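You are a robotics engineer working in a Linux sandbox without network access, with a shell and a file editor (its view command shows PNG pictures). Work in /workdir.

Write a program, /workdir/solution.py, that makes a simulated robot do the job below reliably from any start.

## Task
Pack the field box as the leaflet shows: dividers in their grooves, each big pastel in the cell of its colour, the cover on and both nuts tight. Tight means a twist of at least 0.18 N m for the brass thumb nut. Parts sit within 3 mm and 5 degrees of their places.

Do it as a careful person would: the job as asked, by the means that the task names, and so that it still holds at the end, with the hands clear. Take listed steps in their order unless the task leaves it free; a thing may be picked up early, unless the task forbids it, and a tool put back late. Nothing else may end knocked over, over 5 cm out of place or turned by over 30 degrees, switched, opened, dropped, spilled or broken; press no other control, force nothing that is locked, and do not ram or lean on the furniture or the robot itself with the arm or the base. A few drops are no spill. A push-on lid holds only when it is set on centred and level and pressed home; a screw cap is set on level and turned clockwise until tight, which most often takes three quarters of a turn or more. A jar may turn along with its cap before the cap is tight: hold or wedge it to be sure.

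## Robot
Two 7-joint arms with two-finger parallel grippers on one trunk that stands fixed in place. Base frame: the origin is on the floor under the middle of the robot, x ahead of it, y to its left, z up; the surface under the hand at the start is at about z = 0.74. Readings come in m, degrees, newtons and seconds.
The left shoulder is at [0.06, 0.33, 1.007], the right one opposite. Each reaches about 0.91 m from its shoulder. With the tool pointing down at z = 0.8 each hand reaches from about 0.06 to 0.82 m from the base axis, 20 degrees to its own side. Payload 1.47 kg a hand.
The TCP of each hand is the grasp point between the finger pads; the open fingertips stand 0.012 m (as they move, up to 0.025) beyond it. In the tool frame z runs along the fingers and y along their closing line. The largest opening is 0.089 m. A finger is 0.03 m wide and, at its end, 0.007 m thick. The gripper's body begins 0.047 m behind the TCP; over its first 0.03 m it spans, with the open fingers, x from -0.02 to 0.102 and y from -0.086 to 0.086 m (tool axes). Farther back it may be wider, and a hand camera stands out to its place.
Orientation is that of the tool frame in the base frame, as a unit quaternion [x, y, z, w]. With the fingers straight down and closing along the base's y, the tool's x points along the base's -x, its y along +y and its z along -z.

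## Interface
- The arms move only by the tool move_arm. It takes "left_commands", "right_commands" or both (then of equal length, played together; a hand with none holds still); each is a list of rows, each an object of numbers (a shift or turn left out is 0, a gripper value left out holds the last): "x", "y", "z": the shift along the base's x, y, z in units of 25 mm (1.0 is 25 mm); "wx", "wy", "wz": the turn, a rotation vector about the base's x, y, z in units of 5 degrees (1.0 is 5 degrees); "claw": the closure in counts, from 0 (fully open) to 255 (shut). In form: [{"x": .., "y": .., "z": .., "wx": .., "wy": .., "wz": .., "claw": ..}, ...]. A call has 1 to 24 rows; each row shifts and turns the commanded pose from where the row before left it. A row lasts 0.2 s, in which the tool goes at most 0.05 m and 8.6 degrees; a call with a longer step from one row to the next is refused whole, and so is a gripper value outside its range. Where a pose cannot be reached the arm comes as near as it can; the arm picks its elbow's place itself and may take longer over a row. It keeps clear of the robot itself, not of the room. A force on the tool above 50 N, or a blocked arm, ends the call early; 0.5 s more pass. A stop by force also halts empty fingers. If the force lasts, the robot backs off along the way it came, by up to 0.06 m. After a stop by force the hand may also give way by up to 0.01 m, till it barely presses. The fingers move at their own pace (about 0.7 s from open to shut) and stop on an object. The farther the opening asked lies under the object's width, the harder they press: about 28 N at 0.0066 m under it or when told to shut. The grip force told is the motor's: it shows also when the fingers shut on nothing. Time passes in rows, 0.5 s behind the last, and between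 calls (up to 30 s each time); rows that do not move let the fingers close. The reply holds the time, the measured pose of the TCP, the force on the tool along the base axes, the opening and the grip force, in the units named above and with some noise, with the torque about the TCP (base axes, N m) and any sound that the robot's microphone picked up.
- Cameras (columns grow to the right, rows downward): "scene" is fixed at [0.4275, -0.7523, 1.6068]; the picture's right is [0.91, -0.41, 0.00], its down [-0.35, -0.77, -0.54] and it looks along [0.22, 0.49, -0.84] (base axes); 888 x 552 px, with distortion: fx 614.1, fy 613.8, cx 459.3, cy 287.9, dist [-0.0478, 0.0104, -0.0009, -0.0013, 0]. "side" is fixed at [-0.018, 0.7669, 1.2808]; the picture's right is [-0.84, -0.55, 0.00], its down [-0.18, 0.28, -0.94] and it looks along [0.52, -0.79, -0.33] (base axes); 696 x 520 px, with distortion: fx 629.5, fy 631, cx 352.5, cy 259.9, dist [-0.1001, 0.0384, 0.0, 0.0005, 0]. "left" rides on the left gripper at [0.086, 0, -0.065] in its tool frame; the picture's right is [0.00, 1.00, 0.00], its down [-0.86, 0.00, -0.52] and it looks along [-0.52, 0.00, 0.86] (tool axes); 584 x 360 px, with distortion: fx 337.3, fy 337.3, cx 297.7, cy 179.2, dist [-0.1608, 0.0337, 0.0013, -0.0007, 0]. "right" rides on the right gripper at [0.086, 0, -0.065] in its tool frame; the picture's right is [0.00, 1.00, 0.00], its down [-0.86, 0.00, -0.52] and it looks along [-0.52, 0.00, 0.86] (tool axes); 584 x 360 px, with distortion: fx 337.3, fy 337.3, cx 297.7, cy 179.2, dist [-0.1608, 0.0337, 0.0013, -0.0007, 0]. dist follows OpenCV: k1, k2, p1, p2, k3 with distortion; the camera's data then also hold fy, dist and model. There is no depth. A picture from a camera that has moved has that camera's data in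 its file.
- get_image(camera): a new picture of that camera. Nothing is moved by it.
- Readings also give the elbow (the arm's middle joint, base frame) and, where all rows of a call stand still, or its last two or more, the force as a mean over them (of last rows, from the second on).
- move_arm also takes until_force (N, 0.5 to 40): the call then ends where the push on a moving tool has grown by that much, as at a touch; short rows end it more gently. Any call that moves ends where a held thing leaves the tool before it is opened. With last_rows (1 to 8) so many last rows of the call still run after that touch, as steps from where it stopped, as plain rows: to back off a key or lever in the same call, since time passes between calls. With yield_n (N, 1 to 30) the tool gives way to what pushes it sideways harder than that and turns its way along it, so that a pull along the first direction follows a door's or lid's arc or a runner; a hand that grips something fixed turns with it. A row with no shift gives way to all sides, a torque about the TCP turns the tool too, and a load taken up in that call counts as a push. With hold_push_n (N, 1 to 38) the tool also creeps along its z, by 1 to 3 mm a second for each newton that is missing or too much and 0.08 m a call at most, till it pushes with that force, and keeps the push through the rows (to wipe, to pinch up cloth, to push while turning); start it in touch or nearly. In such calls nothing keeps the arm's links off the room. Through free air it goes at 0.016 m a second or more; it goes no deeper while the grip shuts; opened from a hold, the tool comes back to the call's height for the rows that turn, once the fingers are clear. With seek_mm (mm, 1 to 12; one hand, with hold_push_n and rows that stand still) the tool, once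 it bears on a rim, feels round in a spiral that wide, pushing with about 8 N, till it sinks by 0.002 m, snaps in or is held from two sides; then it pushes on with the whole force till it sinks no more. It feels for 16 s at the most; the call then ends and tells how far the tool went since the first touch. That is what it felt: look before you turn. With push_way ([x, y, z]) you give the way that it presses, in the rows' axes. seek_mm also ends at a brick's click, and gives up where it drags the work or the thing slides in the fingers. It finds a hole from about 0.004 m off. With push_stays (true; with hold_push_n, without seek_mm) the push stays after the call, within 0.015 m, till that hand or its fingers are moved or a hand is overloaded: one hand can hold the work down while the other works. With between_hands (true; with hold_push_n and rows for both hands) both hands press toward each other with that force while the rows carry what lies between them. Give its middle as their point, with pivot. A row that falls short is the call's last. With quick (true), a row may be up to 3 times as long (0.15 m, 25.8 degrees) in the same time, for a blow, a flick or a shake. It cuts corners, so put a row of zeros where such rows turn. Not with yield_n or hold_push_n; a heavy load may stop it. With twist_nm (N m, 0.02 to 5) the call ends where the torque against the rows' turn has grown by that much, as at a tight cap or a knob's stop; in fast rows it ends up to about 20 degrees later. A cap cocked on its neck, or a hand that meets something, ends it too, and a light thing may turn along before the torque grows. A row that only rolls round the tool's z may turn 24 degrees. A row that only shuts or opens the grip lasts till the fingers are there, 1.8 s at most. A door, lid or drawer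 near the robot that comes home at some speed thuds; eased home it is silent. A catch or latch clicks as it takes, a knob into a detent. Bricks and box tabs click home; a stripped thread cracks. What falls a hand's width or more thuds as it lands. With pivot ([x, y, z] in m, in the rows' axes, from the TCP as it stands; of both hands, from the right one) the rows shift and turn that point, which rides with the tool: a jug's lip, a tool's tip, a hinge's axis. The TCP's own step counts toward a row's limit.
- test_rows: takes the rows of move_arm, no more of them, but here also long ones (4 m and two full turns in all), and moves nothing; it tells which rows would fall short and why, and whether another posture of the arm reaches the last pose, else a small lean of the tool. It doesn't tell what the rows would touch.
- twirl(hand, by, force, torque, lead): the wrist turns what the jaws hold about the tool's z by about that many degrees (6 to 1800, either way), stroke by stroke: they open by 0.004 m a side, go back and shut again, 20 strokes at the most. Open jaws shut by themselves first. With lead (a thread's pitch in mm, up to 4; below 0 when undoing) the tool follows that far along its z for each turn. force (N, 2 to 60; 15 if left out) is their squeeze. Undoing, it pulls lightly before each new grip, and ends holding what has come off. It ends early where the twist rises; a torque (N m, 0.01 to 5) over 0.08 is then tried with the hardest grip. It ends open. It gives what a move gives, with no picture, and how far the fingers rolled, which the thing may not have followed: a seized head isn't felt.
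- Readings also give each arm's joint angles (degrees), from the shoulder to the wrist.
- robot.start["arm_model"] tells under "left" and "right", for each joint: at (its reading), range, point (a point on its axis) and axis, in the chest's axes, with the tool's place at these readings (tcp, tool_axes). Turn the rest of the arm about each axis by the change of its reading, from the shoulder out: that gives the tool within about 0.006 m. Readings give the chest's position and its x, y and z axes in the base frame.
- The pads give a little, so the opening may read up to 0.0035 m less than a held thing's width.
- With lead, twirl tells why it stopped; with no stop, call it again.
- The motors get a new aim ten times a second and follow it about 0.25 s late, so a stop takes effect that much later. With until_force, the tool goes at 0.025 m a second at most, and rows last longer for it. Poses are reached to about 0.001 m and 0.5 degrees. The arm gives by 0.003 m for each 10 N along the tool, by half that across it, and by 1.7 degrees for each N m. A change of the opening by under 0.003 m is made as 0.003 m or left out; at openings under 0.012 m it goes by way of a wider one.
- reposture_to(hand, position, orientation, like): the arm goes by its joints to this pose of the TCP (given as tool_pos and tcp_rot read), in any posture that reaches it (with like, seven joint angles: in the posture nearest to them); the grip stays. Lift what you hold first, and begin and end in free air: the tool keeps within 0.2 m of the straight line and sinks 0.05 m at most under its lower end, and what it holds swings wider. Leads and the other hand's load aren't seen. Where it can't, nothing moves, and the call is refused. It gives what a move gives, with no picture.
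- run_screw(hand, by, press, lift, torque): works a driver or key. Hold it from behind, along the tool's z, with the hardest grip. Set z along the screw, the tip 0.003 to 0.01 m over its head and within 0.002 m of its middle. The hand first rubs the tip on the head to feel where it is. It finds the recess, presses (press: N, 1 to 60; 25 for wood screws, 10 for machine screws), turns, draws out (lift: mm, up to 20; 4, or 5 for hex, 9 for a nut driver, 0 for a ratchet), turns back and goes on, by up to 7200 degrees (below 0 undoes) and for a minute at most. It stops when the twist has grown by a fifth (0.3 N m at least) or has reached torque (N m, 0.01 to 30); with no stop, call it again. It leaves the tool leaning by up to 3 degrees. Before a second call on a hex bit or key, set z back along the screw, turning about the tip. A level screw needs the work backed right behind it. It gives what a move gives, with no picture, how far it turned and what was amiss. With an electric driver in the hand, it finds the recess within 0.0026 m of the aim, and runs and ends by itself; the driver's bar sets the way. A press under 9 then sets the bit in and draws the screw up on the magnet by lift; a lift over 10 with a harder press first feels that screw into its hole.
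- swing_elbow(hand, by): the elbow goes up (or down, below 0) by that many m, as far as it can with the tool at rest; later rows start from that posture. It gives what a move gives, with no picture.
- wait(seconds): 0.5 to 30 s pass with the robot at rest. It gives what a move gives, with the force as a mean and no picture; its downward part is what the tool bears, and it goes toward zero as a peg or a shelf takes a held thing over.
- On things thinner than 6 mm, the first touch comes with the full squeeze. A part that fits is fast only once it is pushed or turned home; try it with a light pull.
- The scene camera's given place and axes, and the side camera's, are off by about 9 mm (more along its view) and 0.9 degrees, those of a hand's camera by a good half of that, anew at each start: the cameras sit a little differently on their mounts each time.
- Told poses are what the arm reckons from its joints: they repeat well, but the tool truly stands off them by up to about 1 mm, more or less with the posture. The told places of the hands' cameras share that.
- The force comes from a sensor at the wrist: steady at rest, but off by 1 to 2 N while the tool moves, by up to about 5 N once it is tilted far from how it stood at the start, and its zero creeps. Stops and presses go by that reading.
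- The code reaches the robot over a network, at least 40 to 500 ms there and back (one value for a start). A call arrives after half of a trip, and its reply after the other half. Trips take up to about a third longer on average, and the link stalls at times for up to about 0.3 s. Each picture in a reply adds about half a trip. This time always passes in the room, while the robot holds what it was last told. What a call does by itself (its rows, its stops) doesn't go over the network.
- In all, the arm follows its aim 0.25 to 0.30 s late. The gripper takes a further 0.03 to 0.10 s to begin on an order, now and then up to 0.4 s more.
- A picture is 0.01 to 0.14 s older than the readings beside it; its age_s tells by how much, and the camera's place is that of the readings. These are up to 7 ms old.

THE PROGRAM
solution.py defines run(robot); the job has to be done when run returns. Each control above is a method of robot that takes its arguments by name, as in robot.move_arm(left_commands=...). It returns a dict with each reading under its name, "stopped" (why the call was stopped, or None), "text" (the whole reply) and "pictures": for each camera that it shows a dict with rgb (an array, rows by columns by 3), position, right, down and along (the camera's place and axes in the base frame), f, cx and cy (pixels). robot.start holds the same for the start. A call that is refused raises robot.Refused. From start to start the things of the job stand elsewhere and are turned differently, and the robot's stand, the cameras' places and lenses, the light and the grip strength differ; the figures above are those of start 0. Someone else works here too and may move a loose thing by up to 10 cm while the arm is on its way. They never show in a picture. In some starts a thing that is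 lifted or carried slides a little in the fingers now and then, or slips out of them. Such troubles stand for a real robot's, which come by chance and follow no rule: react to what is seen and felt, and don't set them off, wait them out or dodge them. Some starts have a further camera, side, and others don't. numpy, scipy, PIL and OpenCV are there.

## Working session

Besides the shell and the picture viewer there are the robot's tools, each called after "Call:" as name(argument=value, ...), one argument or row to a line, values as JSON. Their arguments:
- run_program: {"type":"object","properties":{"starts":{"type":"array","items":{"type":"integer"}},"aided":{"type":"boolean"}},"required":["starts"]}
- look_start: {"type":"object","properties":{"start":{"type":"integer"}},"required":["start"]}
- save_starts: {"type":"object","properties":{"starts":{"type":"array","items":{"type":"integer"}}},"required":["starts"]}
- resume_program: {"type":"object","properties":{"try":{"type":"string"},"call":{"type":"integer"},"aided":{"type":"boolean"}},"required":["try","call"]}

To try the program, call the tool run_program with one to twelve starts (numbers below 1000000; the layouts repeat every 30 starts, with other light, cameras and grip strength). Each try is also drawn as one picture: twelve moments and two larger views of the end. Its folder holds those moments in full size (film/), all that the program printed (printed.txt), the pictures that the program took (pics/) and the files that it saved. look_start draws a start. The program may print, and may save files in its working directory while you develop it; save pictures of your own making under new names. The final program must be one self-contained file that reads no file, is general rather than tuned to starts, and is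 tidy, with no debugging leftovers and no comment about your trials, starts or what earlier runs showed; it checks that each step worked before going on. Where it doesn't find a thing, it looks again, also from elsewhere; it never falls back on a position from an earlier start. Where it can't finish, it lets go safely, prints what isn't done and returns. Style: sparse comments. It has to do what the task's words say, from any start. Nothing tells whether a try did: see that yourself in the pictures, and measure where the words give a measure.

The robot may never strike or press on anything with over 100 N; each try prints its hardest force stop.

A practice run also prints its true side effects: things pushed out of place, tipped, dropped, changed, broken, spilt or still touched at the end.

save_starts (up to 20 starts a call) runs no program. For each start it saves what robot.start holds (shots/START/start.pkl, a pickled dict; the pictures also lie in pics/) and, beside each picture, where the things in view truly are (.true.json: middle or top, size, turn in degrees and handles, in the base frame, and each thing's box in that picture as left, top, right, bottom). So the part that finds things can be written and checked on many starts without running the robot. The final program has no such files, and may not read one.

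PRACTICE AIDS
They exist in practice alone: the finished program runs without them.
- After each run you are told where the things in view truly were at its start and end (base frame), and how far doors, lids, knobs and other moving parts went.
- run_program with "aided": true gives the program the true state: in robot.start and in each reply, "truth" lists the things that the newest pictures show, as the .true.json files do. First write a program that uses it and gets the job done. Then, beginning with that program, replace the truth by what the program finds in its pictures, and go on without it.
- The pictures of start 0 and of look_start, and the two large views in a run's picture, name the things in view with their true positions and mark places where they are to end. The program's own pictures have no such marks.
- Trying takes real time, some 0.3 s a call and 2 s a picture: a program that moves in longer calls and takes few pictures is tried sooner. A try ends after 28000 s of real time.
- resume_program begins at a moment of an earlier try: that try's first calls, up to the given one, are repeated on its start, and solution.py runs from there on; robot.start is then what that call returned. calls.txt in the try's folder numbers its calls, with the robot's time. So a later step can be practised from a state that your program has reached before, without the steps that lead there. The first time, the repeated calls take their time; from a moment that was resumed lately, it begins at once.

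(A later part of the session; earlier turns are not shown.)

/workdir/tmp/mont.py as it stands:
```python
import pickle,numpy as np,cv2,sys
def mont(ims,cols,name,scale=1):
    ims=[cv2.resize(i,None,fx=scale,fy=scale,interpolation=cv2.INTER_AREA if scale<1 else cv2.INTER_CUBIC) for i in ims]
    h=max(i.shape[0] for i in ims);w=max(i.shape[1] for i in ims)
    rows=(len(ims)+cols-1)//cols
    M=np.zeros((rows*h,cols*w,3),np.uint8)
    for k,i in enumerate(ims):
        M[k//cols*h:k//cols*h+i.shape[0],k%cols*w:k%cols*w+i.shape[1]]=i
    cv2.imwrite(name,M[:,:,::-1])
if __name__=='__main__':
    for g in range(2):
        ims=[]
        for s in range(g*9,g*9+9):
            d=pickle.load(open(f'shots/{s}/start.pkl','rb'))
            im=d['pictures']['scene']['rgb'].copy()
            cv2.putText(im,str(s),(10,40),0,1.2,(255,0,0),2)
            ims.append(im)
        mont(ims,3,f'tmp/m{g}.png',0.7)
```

```bash
cd /workdir; cat > tmp/truth.py <<'E'
import json,glob,pickle,numpy as np
def truth(s):
    out=[]
    for f in sorted(glob.glob(f'/workdir/shots/{s}/pics/*.true.json')):
        for t in json.load(open(f))['things']:
            if not any(o['name']==t['name'] and o['centre']==t['centre'] for o in out): out.append(t)
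    return out
if __name__=='__main__':
  for s in range(30):
    T=truth(s)
    d=pickle.load(open(f'shots/{s}/start.pkl','rb'))
    b=[t for t in T if t['name']=='long divider'][0]
    a=np.radians(b['yaw']+90);R=np.array([[np.cos(a),np.sin(a)],[-np.sin(a),np.cos(a)]])
    def rel(t):
        p=R@(np.array(t['centre'][:2])-b['centre'][:2]);return '(%d,%d,%d|%d,%d)'%(round(p[0]*1e3)-75,round(p[1]*1e3),round((t['centre'][2]-b['centre'][2])*1e3),t['yaw']-b['yaw']-90,t['tilt'])
    print(s,b['centre'],b['yaw'],len(d['pictures']),np.round(d['pictures']['scene']['position'],2),len(T), np.round(d['left_tool_pos'],2),np.round(d['right_tool_pos'],2))
    print('   ',' '.join(t['name'].replace('big ','').replace('brass thumb ','').replace('field box ','')[:3]+rel(t) for t in sorted(T,key=lambda t:t['name']) if t is not b).replace('|0,0','').replace('|-90,0',''))
E
python3 tmp/truth.py
```

```text
0 [0.598, -0.2, 0.763] -90.0 4 [ 0.43 -0.75  1.61] 16 [0.46 0.05 1.  ] [ 0.44 -0.42  1.07]
    blu(95,-284,-2) bro(95,-227,-2) gre(-64,-394,-6|-69,17) ora(95,-341,-2) pur(-5,-227,-2) red(-41,-166,-1|-69,12) tea(95,-170,-2) yel(-5,-284,-2) nut(-198,-63,-16|106,0) nut(-191,-173,-16|-57,0) cov(68,255,4) pac(0,0,-14) sho(-60,260,0) sho(-118,260,0) sho(-105,-260,0)
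1 [0.598, -0.2, 0.763] -90.0 4 [0.67 0.81 1.69] 15 [0.39 0.04 1.08] [ 0.36 -0.29  1.1 ]
    blu(95,-284,-2) bro(95,-227,-2) gre(-149,-212,-2|75,0) ora(95,-341,-2) pur(-47,-232,-2|69,0) red(-5,-170,-2) tea(95,-170,-2) yel(-154,-330,-2|-41,0) nut(-191,-27,-16|104,0) nut(-175,145,-16|49,0) cov(68,255,4) sho(-60,260,0) sho(-118,260,0) sho(-105,-260,0)
2 [0.598, -0.2, 0.763] -90.0 4 [ 0.44 -0.81  1.59] 16 [ 0.46 -0.02  1.01] [ 0.41 -0.33  1.04]
    blu(-95,-385,-3|83,24) bro(95,-227,-2) gre(-171,-244,-5|-18,19) ora(134,-341,-1|-119,8) pur(-5,-227,-2) red(-58,-163,-2|-12,0) tea(95,-170,-2) yel(-57,-299,-2|-163,0) nut(-207,35,-16|50,0) nut(-172,-196,-13|-18,23) cov(68,255,4) pac(0,0,-14) sho(-60,260,0) sho(-118,260,0) sho(-105,-260,0)
3 [0.598, -0.2, 0.763] -90.0 4 [ 0.43 -0.77  1.63] 16 [0.46 0.06 1.01] [ 0.39 -0.45  1.04]
    blu(126,-295,-2|-87,0) bro(95,-227,-2) gre(-30,-371,-2|-72,9) ora(110,-367,-1|13,9) pur(-5,-227,-2) red(-58,-171,-2|-151,0) tea(95,-170,-2) yel(-199,-220,-13|-123,176) nut(-171,-96,-12|26,46) nut(-171,-152,-13|-60,24) cov(68,255,4) pac(0,0,-14) sho(-60,260,0) sho(-118,260,0) sho(-105,-260,0)
4 [0.598, -0.2, 0.763] -90.0 4 [0.76 0.53 1.49] 16 [ 0.46 -0.01  1.  ] [ 0.24 -0.69  1.05]
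    blu(-195,-268,-13|-95,179) bro(95,-227,-2) gre(-62,-418,-13|176,179) ora(77,-394,-6|42,22) pur(-5,-227,-2) red(-5,-170,-2) tea(87,-143,-2|175,6) yel(66,-296,-1|101,9) nut(-180,188,-16|-42,0) nut(-229,-87,-16|129,0) cov(65,272,4|84,0) pac(0,0,-14) sho(-60,260,0) sho(-118,260,0) sho(-105,-260,0)
5 [0.598, -0.2, 0.763] -90.0 4 [0.62 0.35 1.65] 16 [0.46 0.03 1.02] [ 0.4  -0.46  1.1 ]
    blu(95,-284,-2) bro(95,-227,-2) gre(-167,-222,-4|-176,22) ora(56,-349,-2|84,0) pur(-5,-227,-2) red(-5,-170,-2) tea(-70,-125,-2|-169,0) yel(-5,-284,-2) nut(-158,179,-5|-76,0) nut(-156,-127,-5|-5,0) cov(68,255,4) pac(0,0,-14) sho(-60,260,0) sho(-118,260,0) sho(-105,-260,0)
6 [0.598, -0.2, 0.763] -90.0 4 [0.66 0.54 1.38] 16 [0.46 0.   1.01] [ 0.44 -0.46  1.  ]
    blu(95,-284,-2) bro(39,-164,-2|88,0) gre(27,-425,-13|-17,149) ora(95,-341,-2) pur(-5,-227,-2) red(-46,-105,-2|89,0) tea(95,-170,-2) yel(-193,-248,-13|-99,176) nut(-214,139,-16|16,0) nut(-126,-113,-5|82,0) cov(68,255,4) pac(0,0,-14) sho(-60,260,0) sho(-118,260,0) sho(-105,-260,0)
7 [0.548, -0.25, 0.763] -90.0 4 [ 0.37 -0.82  1.68] 16 [ 0.39 -0.03  1.05] [ 0.37 -0.52  1.09]
    blu(-152,-316,-2|-38,0) bro(95,-227,-2) gre(116,-420,-13|14,179) ora(95,-341,-2) pur(-5,-227,-2) red(-44,-161,-2|-71,0) tea(95,-170,-2) yel(-46,-275,-2|156,0) nut(-142,81,-5|-171,0) nut(-211,11,-16|-62,0) cov(76,253,4|86,0) pac(0,0,-14) sho(-60,260,0) sho(-118,260,0) sho(-105,-260,0)
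8 [0.598, -0.2, 0.763] -90.0 4 [0.67 0.7  1.76] 16 [0.46 0.04 1.01] [ 0.37 -0.42  1.11]
    blu(-50,-324,-2|-91,0) bro(95,-227,-2) gre(34,-343,-2|-103,0) ora(-156,-260,-2|91,0) pur(-5,-227,-2) red(-5,-170,-2) tea(95,-170,-2) yel(-171,-334,-5|147,19) nut(-206,241,-16|-111,0) nut(-215,-179,-16|-152,0) cov(68,255,4) pac(0,0,-14) sho(-60,260,0) sho(-118,260,0) sho(-105,-260,0)
9 [0.598, -0.2, 0.763] -90.0 4 [0.78 0.5  1.49] 15 [ 0.46 -0.    1.1 ] [ 0.37 -0.38  1.07]
    blu(95,-284,-2) bro(95,-227,-2) gre(-54,-337,-2|73,0) ora(95,-341,-2) pur(17,-230,-1|172,22) red(-5,-170,-2) tea(95,-170,-2) yel(-166,-230,-3|1,22) nut(-172,-1,-11|-88,90) nut(-214,239,-16|115,0) cov(68,255,4) sho(-60,260,0) sho(-118,260,0) sho(-105,-260,0)
10 [0.548, -0.25, 0.763] -90.0 4 [ 0.66 -0.82  1.67] 16 [ 0.39 -0.04  1.07] [ 0.42 -0.44  1.02]
    blu(95,-284,-2) bro(95,-227,-2) gre(25,-370,-2|94,5) ora(105,-393,-6|129,20) pur(-5,-227,-2) red(-5,-170,-2) tea(95,-170,-2) yel(-69,-377,-2|28,0) nut(-154,173,-5|82,0) nut(-128,-123,-5|75,0) cov(68,255,4) pac(0,0,-14) sho(-60,260,0) sho(-118,260,0) sho(-105,-260,0)
11 [0.598, -0.2, 0.763] -90.0 4 [0.75 0.41 1.61] 15 [0.46 0.02 1.1 ] [ 0.44 -0.46  1.04]
    blu(95,-284,-2) bro(95,-227,-2) gre(27,-323,-2|-110,5) ora(-58,-321,-2|-101,0) pur(-38,-226,-2|175,0) red(-5,-170,-2) tea(95,-170,-2) yel(-174,-241,-6|166,16) nut(-179,-31,-16|-52,0) nut(-185,-140,-16|22,0) cov(65,282,4|98,0) sho(-60,260,0) sho(-118,260,0) sho(-105,-260,0)
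12 [0.548, -0.2, 0.763] -90.0 4 [0.76 0.42 1.47] 16 [0.46 0.01 1.04] [ 0.45 -0.46  1.02]
    blu(16,-395,-13|-180,0) bro(95,-227,-2) gre(-172,-322,-5|145,38) ora(-67,-416,-13|-152,175) pur(-54,-238,-2|-163,0) red(-5,-170,-2) tea(95,-170,-2) yel(-5,-284,-2) nut(-170,-117,-12|78,47) nut(-127,119,-5|154,0) cov(68,255,4) pac(0,0,-14) sho(-60,260,0) sho(-118,260,0) sho(-105,-260,0)
13 [0.598, -0.2, 0.763] -90.0 4 [ 0.42 -0.76  1.61] 16 [0.52 0.   1.05] [ 0.4  -0.37  1.04]
    blu(126,-280,-2|-178,9) bro(95,-227,-2) gre(-110,-409,-13|155,149) ora(0,-396,-13|4,0) pur(-5,-227,-2) red(-5,-170,-2) tea(95,-170,-2) yel(-48,-301,-2|83,0) nut(-123,-150,-5|89,0) nut(-213,11,-16|-36,0) cov(68,255,4) pac(0,0,-14) sho(-60,260,0) sho(-118,260,0) sho(-105,-260,0)
14 [0.598, -0.2, 0.763] -90.0 4 [0.68 0.4  1.58] 16 [ 0.46 -0.    1.02] [ 0.47 -0.37  1.04]
    blu(68,-400,-13|10,27) bro(95,-227,-2) gre(-17,-395,-13|-8,0) ora(-57,-267,-2|-178,0) pur(-5,-227,-2) red(-5,-170,-2) tea(95,-170,-2) yel(-172,-315,-5|-10,17) nut(-70,-158,-5|171,0) nut(-169,-80,-11|-36,53) cov(68,255,4) pac(0,0,-14) sho(-60,260,0) sho(-118,260,0) sho(-105,-260,0)
15 [0.598, -0.2, 0.763] -90.0 4 [ 0.72 -0.77  1.6 ] 16 [0.46 0.06 1.02] [ 0.43 -0.48  1.01]
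    blu(95,-284,-2) bro(95,-227,-2) gre(-179,-219,-13|-105,31) ora(-30,-395,-6|-40,31) pur(-5,-227,-2) red(-5,-170,-2) tea(95,-170,-2) yel(-5,-284,-2) nut(-137,-76,-5|153,0) nut(-107,132,-5|65,0) cov(68,255,4) pac(0,0,-14) sho(-60,260,0) sho(-118,260,0) sho(-105,-260,0)
16 [0.598, -0.2, 0.763] -90.0 4 [0.69 0.84 1.73] 16 [0.52 0.04 1.03] [ 0.42 -0.35  1.05]
    blu(-68,-399,-12|12,71) bro(95,-227,-2) gre(70,-340,-2|178,0) ora(49,-423,-13|179,175) pur(-5,-227,-2) red(-5,-170,-2) tea(-68,-199,-2|-94,0) yel(-5,-284,-2) nut(-170,116,-12|-31,47) nut(-171,60,-13|-179,24) cov(62,343,4|-99,0) pac(0,0,-14) sho(-60,260,0) sho(-118,260,0) sho(-105,-260,0)
17 [0.548, -0.3, 0.763] -90.0 4 [-0.17  0.32  1.7 ] 15 [ 0.46 -0.02  1.1 ] [ 0.29 -0.41  1.04]
    blu(94,-284,-2) bro(-53,-156,-2|-82,0) gre(31,-308,-2|101,0) ora(-144,-258,-2|-114,0) pur(-54,-237,-2|172,0) red(30,-163,-2|-95,29) tea(113,-197,-2|-166,9) yel(-130,-419,-12|141,101) nut(-115,-17,-5|171,0) nut(-113,-137,-5|-33,0) cov(68,255,4) sho(-60,260,0) sho(-118,260,0) sho(-105,-260,0)
18 [0.598, -0.25, 0.763] -90.0 4 [ 0.41 -0.85  1.62] 15 [ 0.39 -0.02  1.1 ] [ 0.41 -0.5   1.03]
    blu(18,-339,-2|7,6) bro(95,-227,-2) gre(-90,-374,-2|137,0) ora(103,-395,-13|-4,0) pur(-5,-227,-2) red(23,-149,-2|147,8) tea(95,-170,-2) yel(-151,-236,-2|147,0) nut(-218,131,-16|-28,0) nut(-217,-12,-16|-67,0) cov(68,255,4) sho(-60,260,0) sho(-118,260,0) sho(-105,-260,0)
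19 [0.598, -0.2, 0.763] -90.0 4 [0.78 0.43 1.49] 16 [ 0.46 -0.02  1.04] [ 0.41 -0.35  1.03]
    blu(61,-339,-2|-79,0) bro(95,-227,-2) gre(19,-419,-13|-150,179) ora(-64,-348,-2|82,0) pur(-5,-227,-2) red(-5,-170,-2) tea(95,-170,-2) yel(-5,-284,-2) nut(-213,84,-16|159,0) nut(-222,8,-16|90,0) cov(68,255,4) pac(0,0,-14) sho(-60,260,0) sho(-118,260,0) sho(-105,-260,0)
20 [0.598, -0.2, 0.763] -90.0 4 [0.79 0.41 1.6 ] 15 [ 0.39 -0.02  1.1 ] [ 0.24 -0.69  1.09]
    blu(132,-300,-2|-67,0) bro(95,-227,-2) gre(-39,-355,-1|74,28) ora(72,-394,-13|-173,0) pur(-5,-227,-2) red(-5,-170,-2) tea(95,-170,-2) yel(38,-334,-2|28,0) nut(-202,16,-16|163,0) nut(-129,149,-5|11,0) cov(68,255,4) sho(-60,260,0) sho(-118,260,0) sho(-105,-260,0)
21 [0.598, -0.2, 0.763] -90.0 4 [ 0.18 -0.74  1.53] 16 [0.46 0.02 1.03] [ 0.42 -0.4   1.09]
    blu(94,-284,-2) bro(95,-227,-2) gre(-175,-245,-6|177,17) ora(59,-346,-2|99,0) pur(-5,-227,-2) red(-5,-170,-2) tea(95,-170,-2) yel(-47,-283,-1|-4,28) nut(-215,-134,-16|61,0) nut(-114,37,-5|-136,0) cov(68,255,4) pac(0,0,-14) sho(-60,260,0) sho(-118,260,0) sho(-105,-260,0)
22 [0.598, -0.2, 0.763] -90.0 4 [0.36 0.51 1.4 ] 16 [0.46 0.02 1.02] [ 0.42 -0.33  1.05]
    blu(95,-284,-2) bro(95,-227,-2) gre(-152,-340,-2|-112,0) ora(64,-362,-1|-99,9) pur(-5,-227,-2) red(-34,-154,-2|-108,9) tea(95,-170,-2) yel(-193,-222,-13|-106,151) nut(-176,12,-11|-80,90) nut(-116,125,-5|-28,0) cov(68,255,4) pac(0,0,-14) sho(-60,260,0) sho(-118,260,0) sho(-105,-260,0)
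23 [0.548, -0.25, 0.763] -90.0 4 [0.68 0.65 1.81] 15 [ 0.39 -0.02  1.1 ] [ 0.39 -0.51  1.08]
    blu(68,-309,-2|-14,0) bro(131,-229,-1|67,9) gre(-152,-290,-2|50,0) ora(92,-419,-13|173,175) pur(27,-185,-2|75,0) red(-56,-176,-2|33,0) tea(95,-170,-2) yel(-66,-291,-2|92,0) nut(-122,-83,-5|-1,0) nut(-133,58,-5|180,0) cov(57,261,4|102,0) sho(-60,260,0) sho(-118,260,0) sho(-105,-260,0)
24 [0.598, -0.2, 0.763] -90.0 4 [ 0.42 -0.78  1.61] 16 [0.46 0.03 1.1 ] [ 0.44 -0.36  1.04]
    blu(94,-284,-2) bro(95,-227,-2) gre(1,-394,-6|109,17) ora(60,-388,-4|-80,20) pur(-5,-227,-2) red(-67,-150,-2|102,0) tea(95,-170,-2) yel(29,-281,-1|-94,29) nut(-151,16,-5|-17,0) nut(-226,201,-16|120,0) cov(68,255,4) pac(0,0,-14) sho(-60,260,0) sho(-118,260,0) sho(-105,-260,0)
25 [0.548, -0.25, 0.763] -90.0 4 [0.68 0.6  1.79] 15 [ 0.39 -0.04  1.09] [ 0.36 -0.44  1.1 ]
    blu(134,-325,-2|-88,0) bro(95,-227,-2) gre(-104,-385,-3|-112,25) ora(-174,-314,-6|-138,31) pur(-5,-227,-2) red(-59,-155,-2|-111,0) tea(42,-160,-2|-45,0) yel(55,-391,-13|0,3) nut(-122,-49,-5|92,0) nut(-156,212,-5|53,0) cov(68,255,4) sho(-60,260,0) sho(-118,260,0) sho(-105,-260,0)
26 [0.598, -0.2, 0.763] -90.0 4 [ 0.44 -0.7   1.66] 16 [0.39 0.05 1.06] [ 0.42 -0.42  1.01]
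    blu(71,-283,-1|4,23) bro(95,-227,-2) gre(-74,-338,-2|97,0) ora(95,-341,-2) pur(-5,-227,-2) red(-37,-176,-1|-165,22) tea(59,-168,-2|82,0) yel(-168,-273,-4|-6,20) nut(-207,6,-16|-103,0) nut(-196,-101,-16|-84,0) cov(68,255,4) pac(0,0,-14) sho(-60,260,0) sho(-118,260,0) sho(-105,-260,0)
27 [0.598, -0.25, 0.763] -90.0 4 [0.66 0.26 1.64] 16 [ 0.39 -0.05  1.06] [ 0.43 -0.41  1.06]
    blu(-32,-364,-2|-63,10) bro(-70,-198,-2|-85,0) gre(-195,-284,-13|-105,151) ora(54,-362,-2|99,0) pur(-5,-227,-2) red(-5,-170,-2) tea(95,-170,-2) yel(48,-287,-2|85,0) nut(-98,-136,-5|9,0) nut(-201,-18,-16|110,0) cov(68,255,4) pac(0,0,-14) sho(-60,260,0) sho(-118,260,0) sho(-105,-260,0)
28 [0.598, -0.2, 0.763] -90.0 4 [ 0.69 -0.75  1.67] 16 [0.46 0.06 1.01] [ 0.43 -0.43  1.06]
    blu(-82,-389,-5|-71,19) bro(95,-227,-2) gre(34,-361,-2|80,0) ora(100,-390,-7|161,33) pur(-5,-227,-2) red(-63,-176,-2|-85,0) tea(95,-170,-2) yel(60,-289,-1|-167,8) nut(-214,-88,-16|75,0) nut(-204,133,-16|122,0) cov(59,265,4|-85,0) pac(0,0,-14) sho(-60,260,0) sho(-118,260,0) sho(-105,-260,0)
29 [0.598, -0.2, 0.763] -90.0 4 [0.69 0.55 1.43] 16 [ 0.46 -0.02  1.08] [ 0.4  -0.35  1.04]
    blu(110,-395,-13|-173,0) bro(95,-227,-2) gre(-218,-367,-13|124,0) ora(95,-341,-2) pur(-5,-227,-2) red(-5,-170,-2) tea(95,-170,-2) yel(-159,-247,-2|99,0) nut(-184,159,-16|-144,0) nut(-182,209,-16|-30,0) cov(68,255,4) pac(0,0,-14) sho(-60,260,0) sho(-118,260,0) sho(-105,-260,0)
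```

```bash
cd /workdir; cat > tmp/base0.py <<'E'
import numpy as np, pickle, time
from scipy.spatial.transform import Rotation as Rot
def ori(yaw=0,tilt=0,roll=0):
    return Rot.from_euler('z',yaw,degrees=True)*Rot.from_euler('y',-tilt,degrees=True)*Rot.from_euler('x',roll,degrees=True)*Rot.from_quat([0,1,0,0])
class A:
    def __init__(s,robot):
        s.r=robot;s.last=robot.start;s.shots=[]
    def pose(s,h='right'):
        return np.array(s.last[h+'_tool_pos']),Rot.from_quat(s.last[h+'_tcp_rot'])
    def go(s,p,R=None,h='right',claw=None,step=0.03,**kw):
        p0,R0=s.pose(h)
        if R is None:R=R0
        d=np.array(p)-p0;w=(R*R0.inv()).as_rotvec(degrees=True)
        n=int(max(1,np.ceil(np.linalg.norm(d)/step),np.ceil(np.linalg.norm(w)/8)))
        row=dict(zip('xyz',d/n/0.025));row.update(zip(('wx','wy','wz'),w/n/5))
        row={k:float(v) for k,v in row.items()}
        if claw is not None:row['claw']=claw
        while n>0:
            k=min(n,24);n-=k
            t=time.time()
            s.last=s.r.move_arm(**{h+'_commands':[row]*k},**kw)
        p1,R1=s.pose(h)
        print('go',np.round(p,4),'err',np.round((p1-p)*1e3,1),np.round((R1*R.inv()).as_rotvec(degrees=True),2),s.last['stopped'],s.last[h+'_joint angles'],s.last[h+'_ft_force'],s.last['time_s'],list(s.last['pictures']))
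    def shot(s,c='right'):
        r=s.r.get_image(camera=c);s.shots.append(r);return r
    def save(s):
        pickle.dump(s.shots,open('shots.pkl','wb'))
E
cat tmp/base0.py > solution.py; cat >> solution.py <<'E'
def run(robot):
    a=A(robot)
    a.go([0.35,0.40,1.0],h='left')
    print(a.last['text'])
    a.go([0.70,-0.2,0.92],ori(0))
    r=a.shot();print(r['text'],list(r))
    a.go([0.74,-0.2,0.85],ori(0));a.shot()
    a.go([0.74,-0.13,0.83],ori(0));a.shot()
    a.go([0.74,-0.27,0.83],ori(0));a.shot()
    a.go([0.72,-0.2,0.86],ori(0,-15));a.shot()
    a.go([0.6,-0.2,0.80],ori(0));a.shot()
    a.go([0.6,-0.2,0.86],ori(0));
    a.go([0.5,-0.263,0.79],ori(0));a.shot()
    a.go([0.6,-0.3,0.85],ori(0));
    a.go([0.68,-0.45,0.80],ori(0));a.shot()
    a.go([0.57,-0.46,0.80],ori(0));a.shot()
    a.go([0.6,-0.3,0.87],ori(0));
    a.go([0.74,-0.2,0.87],ori(90));a.shot()
    a.go([0.74,-0.2,0.87],ori(0));
    a.go([0.74,-0.2,0.87],ori(-90));a.shot()
    print(robot.test_rows(right_commands=[dict(x=4,y=8)])['text'])
    a.save()
E
```

```text
(no output)
```

Call:
run_program(
  starts=[0],
)

```text
start 0: the program ran to its end; ended at 38 s after 28 calls; force stops 0; side effects: none; picture: runs/003_start0/film.png
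truly, at the start (base frame, m): long divider middle [0.598, -0.2, 0.763], turned -90.0 degrees; short divider middle [0.613, 0.06, 0.763], turned -90.0 degrees; short divider middle [0.555, 0.06, 0.763], turned -90.0 degrees; short divider middle [0.568, -0.46, 0.763], turned -90.0 degrees; big yellow pastel middle [0.668, -0.484, 0.761], turned 0.0 degrees; big orange pastel middle [0.768, -0.541, 0.761], turned 0.0 degrees; big red pastel middle [0.632, -0.366, 0.762], turned -69.0 degrees; big brown pastel middle [0.768, -0.427, 0.761], turned 0.0 degrees; big green pastel middle [0.609, -0.594, 0.757], turned -69.0 degrees; big teal pastel middle [0.768, -0.37, 0.761], turned 0.0 degrees; big blue pastel middle [0.768, -0.484, 0.761], turned 0.0 degrees; big purple pastel middle [0.668, -0.427, 0.761], turned 0.0 degrees; field box cover middle [0.741, 0.055, 0.767], turned -90.0 degrees; brass thumb nut middle [0.475, -0.263, 0.747], turned 106.0 degrees; brass thumb nut middle [0.482, -0.373, 0.747], turned -57.0 degrees; packing board middle [0.673, -0.2, 0.749], turned -90.0 degrees
truly, at the end (base frame, m): long divider middle [0.598, -0.2, 0.763], turned -90.0 degrees; short divider middle [0.613, 0.06, 0.763], turned -90.0 degrees; short divider middle [0.555, 0.06, 0.763], turned -90.0 degrees; short divider middle [0.568, -0.46, 0.763], turned -90.0 degrees; big yellow pastel middle [0.668, -0.484, 0.761], turned 0.0 degrees; big orange pastel middle [0.768, -0.541, 0.761], turned 0.0 degrees; big red pastel middle [0.632, -0.366, 0.762], turned -69.0 degrees; big brown pastel middle [0.768, -0.427, 0.761], turned 0.0 degrees; big green pastel middle [0.609, -0.594, 0.757], turned -69.0 degrees; big teal pastel middle [0.768, -0.37, 0.761], turned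 0.0 degrees; big blue pastel middle [0.768, -0.484, 0.761], turned 0.0 degrees; big purple pastel middle [0.668, -0.427, 0.761], turned 0.0 degrees; field box cover middle [0.741, 0.055, 0.767], turned -90.0 degrees; brass thumb nut middle [0.475, -0.263, 0.747], turned 106.0 degrees; brass thumb nut middle [0.482, -0.373, 0.747], turned -57.0 degrees; walnut field box middle [0.731, -0.2, 0.777], turned -90.0 degrees
ints allow a turn about the tool's z of: [60.0, -360.0]
chest position: [0.0001, 0.0002, 1.0072]
chest axes: [[1.0, 0.0, 0.0], [0.0, 1.0, 0.0], [0.0, 0.0, 1.0]]
go [ 0.7  -0.2   0.92] err [-0.1 -0.4 -0.4] [0.   0.11 0.11] None [-138.8, -50.9, 127.1, 66.4, 38.9, 80.0, 173.2] [0.0, 0.0, -0.1] 6.8 []
taken ['stopped', 'text', 'taken', 'pictures']
go [ 0.74 -0.2   0.85] err [-0.6  0.8  0.9] [0.   0.   0.11] None [-147.5, -62.3, 132.5, 53.7, 41.9, 78.1, 174.9] [0.5, 0.4, 0.1] 8.4 []
go [ 0.74 -0.13  0.83] err [ -0.2 -11.8   2.8] [-0.11 -0.23 -0.34] None [-140.5, -84.8, 85.4, 43.9, 89.6, 96.7, 175.7] [-0.1, 0.6, -0.6] 10.2 []
go [ 0.74 -0.27  0.83] err [-0.1  0.6  0. ] [ 0.11 -0.34  0.  ] None [-142.2, -84.7, 86.3, 58.5, 87.6, 95.8, 158.9] [-0.3, 0.6, 0.1] 12.2 []
go [ 0.72 -0.2   0.86] err [  6.2 -27.3 -11.2] [ 0.04 -5.94  0.34] None [-156.1, -81.3, 89.0, 29.5, 85.5, 107.1, 173.6] [-0.2, 0.0, 0.1] 13.8 []
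go [ 0.6 -0.2  0.8] err [ 0.1  0.4 -0.7] [ 0.23  0.46 -0.11] None [-108.1, -92.2, 82.6, 100.9, 90.7, 98.1, 151.2] [-0.2, -0.2, 0.0] 16.0 []
go [ 0.6  -0.2   0.86] err [ 0.4 -0.1  0.5] [-0.11 -0.11  0.  ] None [-109.0, -88.0, 77.2, 99.1, 85.9, 102.2, 151.2] [0.0, 0.1, -0.2] 17.7 []
go [ 0.5   -0.263  0.79 ] err [-0.7  0.5  0. ] [-0.11 -0.23  0.  ] None [-95.0, -95.0, 83.4, 127.1, 90.1, 98.0, 138.2] [0.6, -0.4, 0.6] 19.4 []
go [ 0.6  -0.3   0.85] err [-0.3  0.1 -0.7] [-0.11  0.11  0.  ] None [-116.7, -88.7, 78.2, 103.3, 85.8, 101.2, 139.5] [-0.2, 0.0, 0.2] 22.3 []
go [ 0.68 -0.45  0.8 ] err [ 0.7  0.1 -0.2] [-0.11  0.11  0.  ] None [-145.9, -89.0, 85.1, 79.1, 89.8, 95.1, 135.0] [-0.2, -0.2, -0.4] 24.4 []
go [ 0.57 -0.46  0.8 ] err [ 0.5 -0.4  0.6] [0.11 0.23 0.  ] None [-131.1, -91.1, 83.5, 108.1, 88.9, 96.8, 120.8] [0.5, 0.0, 0.4] 27.0 []
go [ 0.6  -0.3   0.87] err [-0.4 -0.2  0.8] [ 0.   -0.11 -0.11] None [-117.2, -87.3, 76.1, 102.3, 84.3, 102.8, 139.5] [0.0, -0.1, -0.4] 29.3 []
go [ 0.74 -0.2   0.87] err [-0.3  0.3 -0.6] [0.08 0.41 0.16] None [-142.4, -81.4, 84.9, 48.2, 86.9, 99.9, 78.6] [0.0, 0.1, 0.0] 32.6 []
go [ 0.74 -0.2   0.87] err [ 0.4 -0.5  0.7] [-0.23  0.11 -0.34] None [-142.4, -81.9, 83.4, 48.3, 88.1, 100.3, 168.9] [-0.5, -0.3, -0.4] 36.0 []
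go [ 0.74 -0.2   0.87] err [-0.8 -0.9 -0.1] [-0.18  0.18 82.66] None [-141.9, -83.6, 80.0, 49.5, 91.4, 101.7, 175.4] [0.4, 0.4, -0.1] 37.1 []
right hand would fall short: row 1 (row 1: joint 7 at its end (1 is at the shoulder); short by 0.223 m and 0.0 degrees; no clear posture reaches the last pose from here)
```

```bash
cd /workdir; ls runs/003_start0 runs/003_start0/pics; head -30 runs/003_start0/printed.txt; cat runs/003_start0/calls.txt | head -5 | cut -c1-300; python3 - <<'E'
import pickle,sys
sys.path.insert(0,'tmp')
from mont import mont
S=pickle.load(open('runs/003_start0/shots.pkl','rb'))
print(S[0]['taken'],{k:v for k,v in S[0]['pictures']['right'].items() if k!='rgb'})
ims=[s['pictures']['right']['rgb'] for s in S]
mont(ims[:4],2,'tmp/a.png',1.7);mont(ims[4:10],2,'tmp/b.png',1.5)
E
```

```text
runs/003_start0:
calls.txt
film
film.png
pics
printed.txt
shots.pkl
solution.py

runs/003_start0/pics:
000_left.json
000_left.png
000_right.json
000_right.png
000_scene.json
000_scene.png
000_side.json
000_side.png
004_right.json
004_right.png
006_right.json
006_right.png
008_right.json
008_right.png
011_right.json
011_right.png
013_right.json
013_right.png
015_right.json
015_right.png
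019_right.json
019_right.png
023_right.json
023_right.png
025_right.json
025_right.png
029_right.json
029_right.png
032_right.json
032_right.png
go [0.35 0.4  1.  ] err [-0.7  0.1  0.5] [-0.11  0.    0.  ] None [24.1, -41.9, -29.5, 142.2, -19.6, 76.6, -174.0] [0.1, 0.1, -0.1] 3.3 []
time_s: 3.3
left_tool_pos: [0.3493, 0.4001, 1.0005]
left_tcp_rot: [0.0, 1.0, -0.001, 0.0]
left_ft_force: [0.1, 0.1, -0.1]
left_torque: [-0.01, 0.01, -0.02]
left_gripper_width: 0.0887
left_grasp_force: 0.0
left_joint angles: [24.1, -41.9, -29.5, 142.2, -19.6, 76.6, -174.0]
left_elbow: [-0.077, 0.42, 1.255]
right_tool_pos: [0.436, -0.4193, 1.0737]
right_tcp_rot: [-0.001, 1.0, 0.001, 0.0]
right_ft_force: [-0.2, -0.2, 0.2]
right_torque: [0.03, -0.03, 0.0]
right_gripper_width: 0.0887
right_grasp_force: 0.1
right_joint angles: [-69.0, -27.1, 43.8, 116.9, 18.5, 83.7, 149.2]
right_elbow: [0.0579, -0.224, 1.2851]
left joints allow a turn about the tool's z of: [60.0, -360.0]
chest position: [0.0001, 0.0002, 1.0072]
chest axes: [[1.0, 0.0, 0.0], [0.0, 1.0, 0.0], [0.0, 0.0, 1.0]]
go [ 0.7  -0.2   0.92] err [-0.1 -0.4 -0.4] [0.   0.11 0.11] None [-138.8, -50.9, 127.1, 66.4, 38.9, 80.0, 173.2] [0.0, 0.0, -0.1] 6.8 []
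taken ['stopped', 'text', 'taken', 'pictures']
go [ 0.74 -0.2   0.85] err [-0.6  0.8  0.9] [0.   0.   0.11] None [-147.5, -62.3, 132.5, 53.7, 41.9, 78.1, 174.9] [0.5, 0.4, 0.1] 8.4 []
go [ 0.74 -0.13  0.83] err [ -0.2 -11.8   2.8] [-0.11 -0.23 -0.34] None [-140.5, -84.8, 85.4, 43.9, 89.6, 96.7, 175.7] [-0.1, 0.6, -0.6] 10.2 []
go [ 0.74 -0.27  0.83] err [-0.1  0.6  0. ] [ 0.11 -0.34  0.  ] None [-142.2, -84.7, 86.3, 58.5, 87.6, 95.8, 158.9] [-0.3, 0.6, 0.1] 12.2 []
go [ 0.72 -0.2   0.86] err [  6.2 -27.3 -11.2] [ 0.04 -5.94  0.34] None [-156.1, -81.3, 89.0, 29.5, 85.5, 107.1, 173.6] [-0.2, 0.0, 0.1] 13.8 []
go [ 0.6 -0.2  0.8] err [ 0.1  0.4 -0.7] [ 0.23  0.46 -0.11] None [-108.1, -92.2, 82.6, 100.9, 90.7, 98.1, 151.2] [-0.2, -0.2, 0.0] 16.0 []
go [ 0.6  -0.2   0.86] err [ 0.4 -0.1  0.5] [-0.11 -0.11  0.  ] None [-109.0, -88.0, 77.2, 99.1, 85.9, 102.2, 151.2] [0.0, 0.1, -0.2] 17.7 []
go [ 0.5   -0.263  0.79 ] err [-0.7  0.5  0. ] [-0.11 -0.23  0.  ] None [-95.0, -95.0, 83.4, 127.1, 90.1, 98.0, 138.2] [0.6, -0.4, 0.6] 19.4 []
1 3.3 s move_arm
2 6.8 s move_arm
3 7.0 s get_image
4 8.4 s move_arm
5 8.6 s get_image
 {'position': array([ 0.6133, -0.2   ,  0.9838]), 'right': array([-2.4e-03,  1.0e+00,  3.0e-04]), 'down': array([0.8562, 0.002 , 0.5166]), 'along': array([ 0.5166,  0.0014, -0.8562]), 'f': 337.3, 'cx': 297.7, 'cy': 179.2, 'fy': 337.3, 'dist': array([-0.1608,  0.0337,  0.0013, -0.0007,  0.    ]), 'model': 'radial', 'age_s': 0.033}
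```

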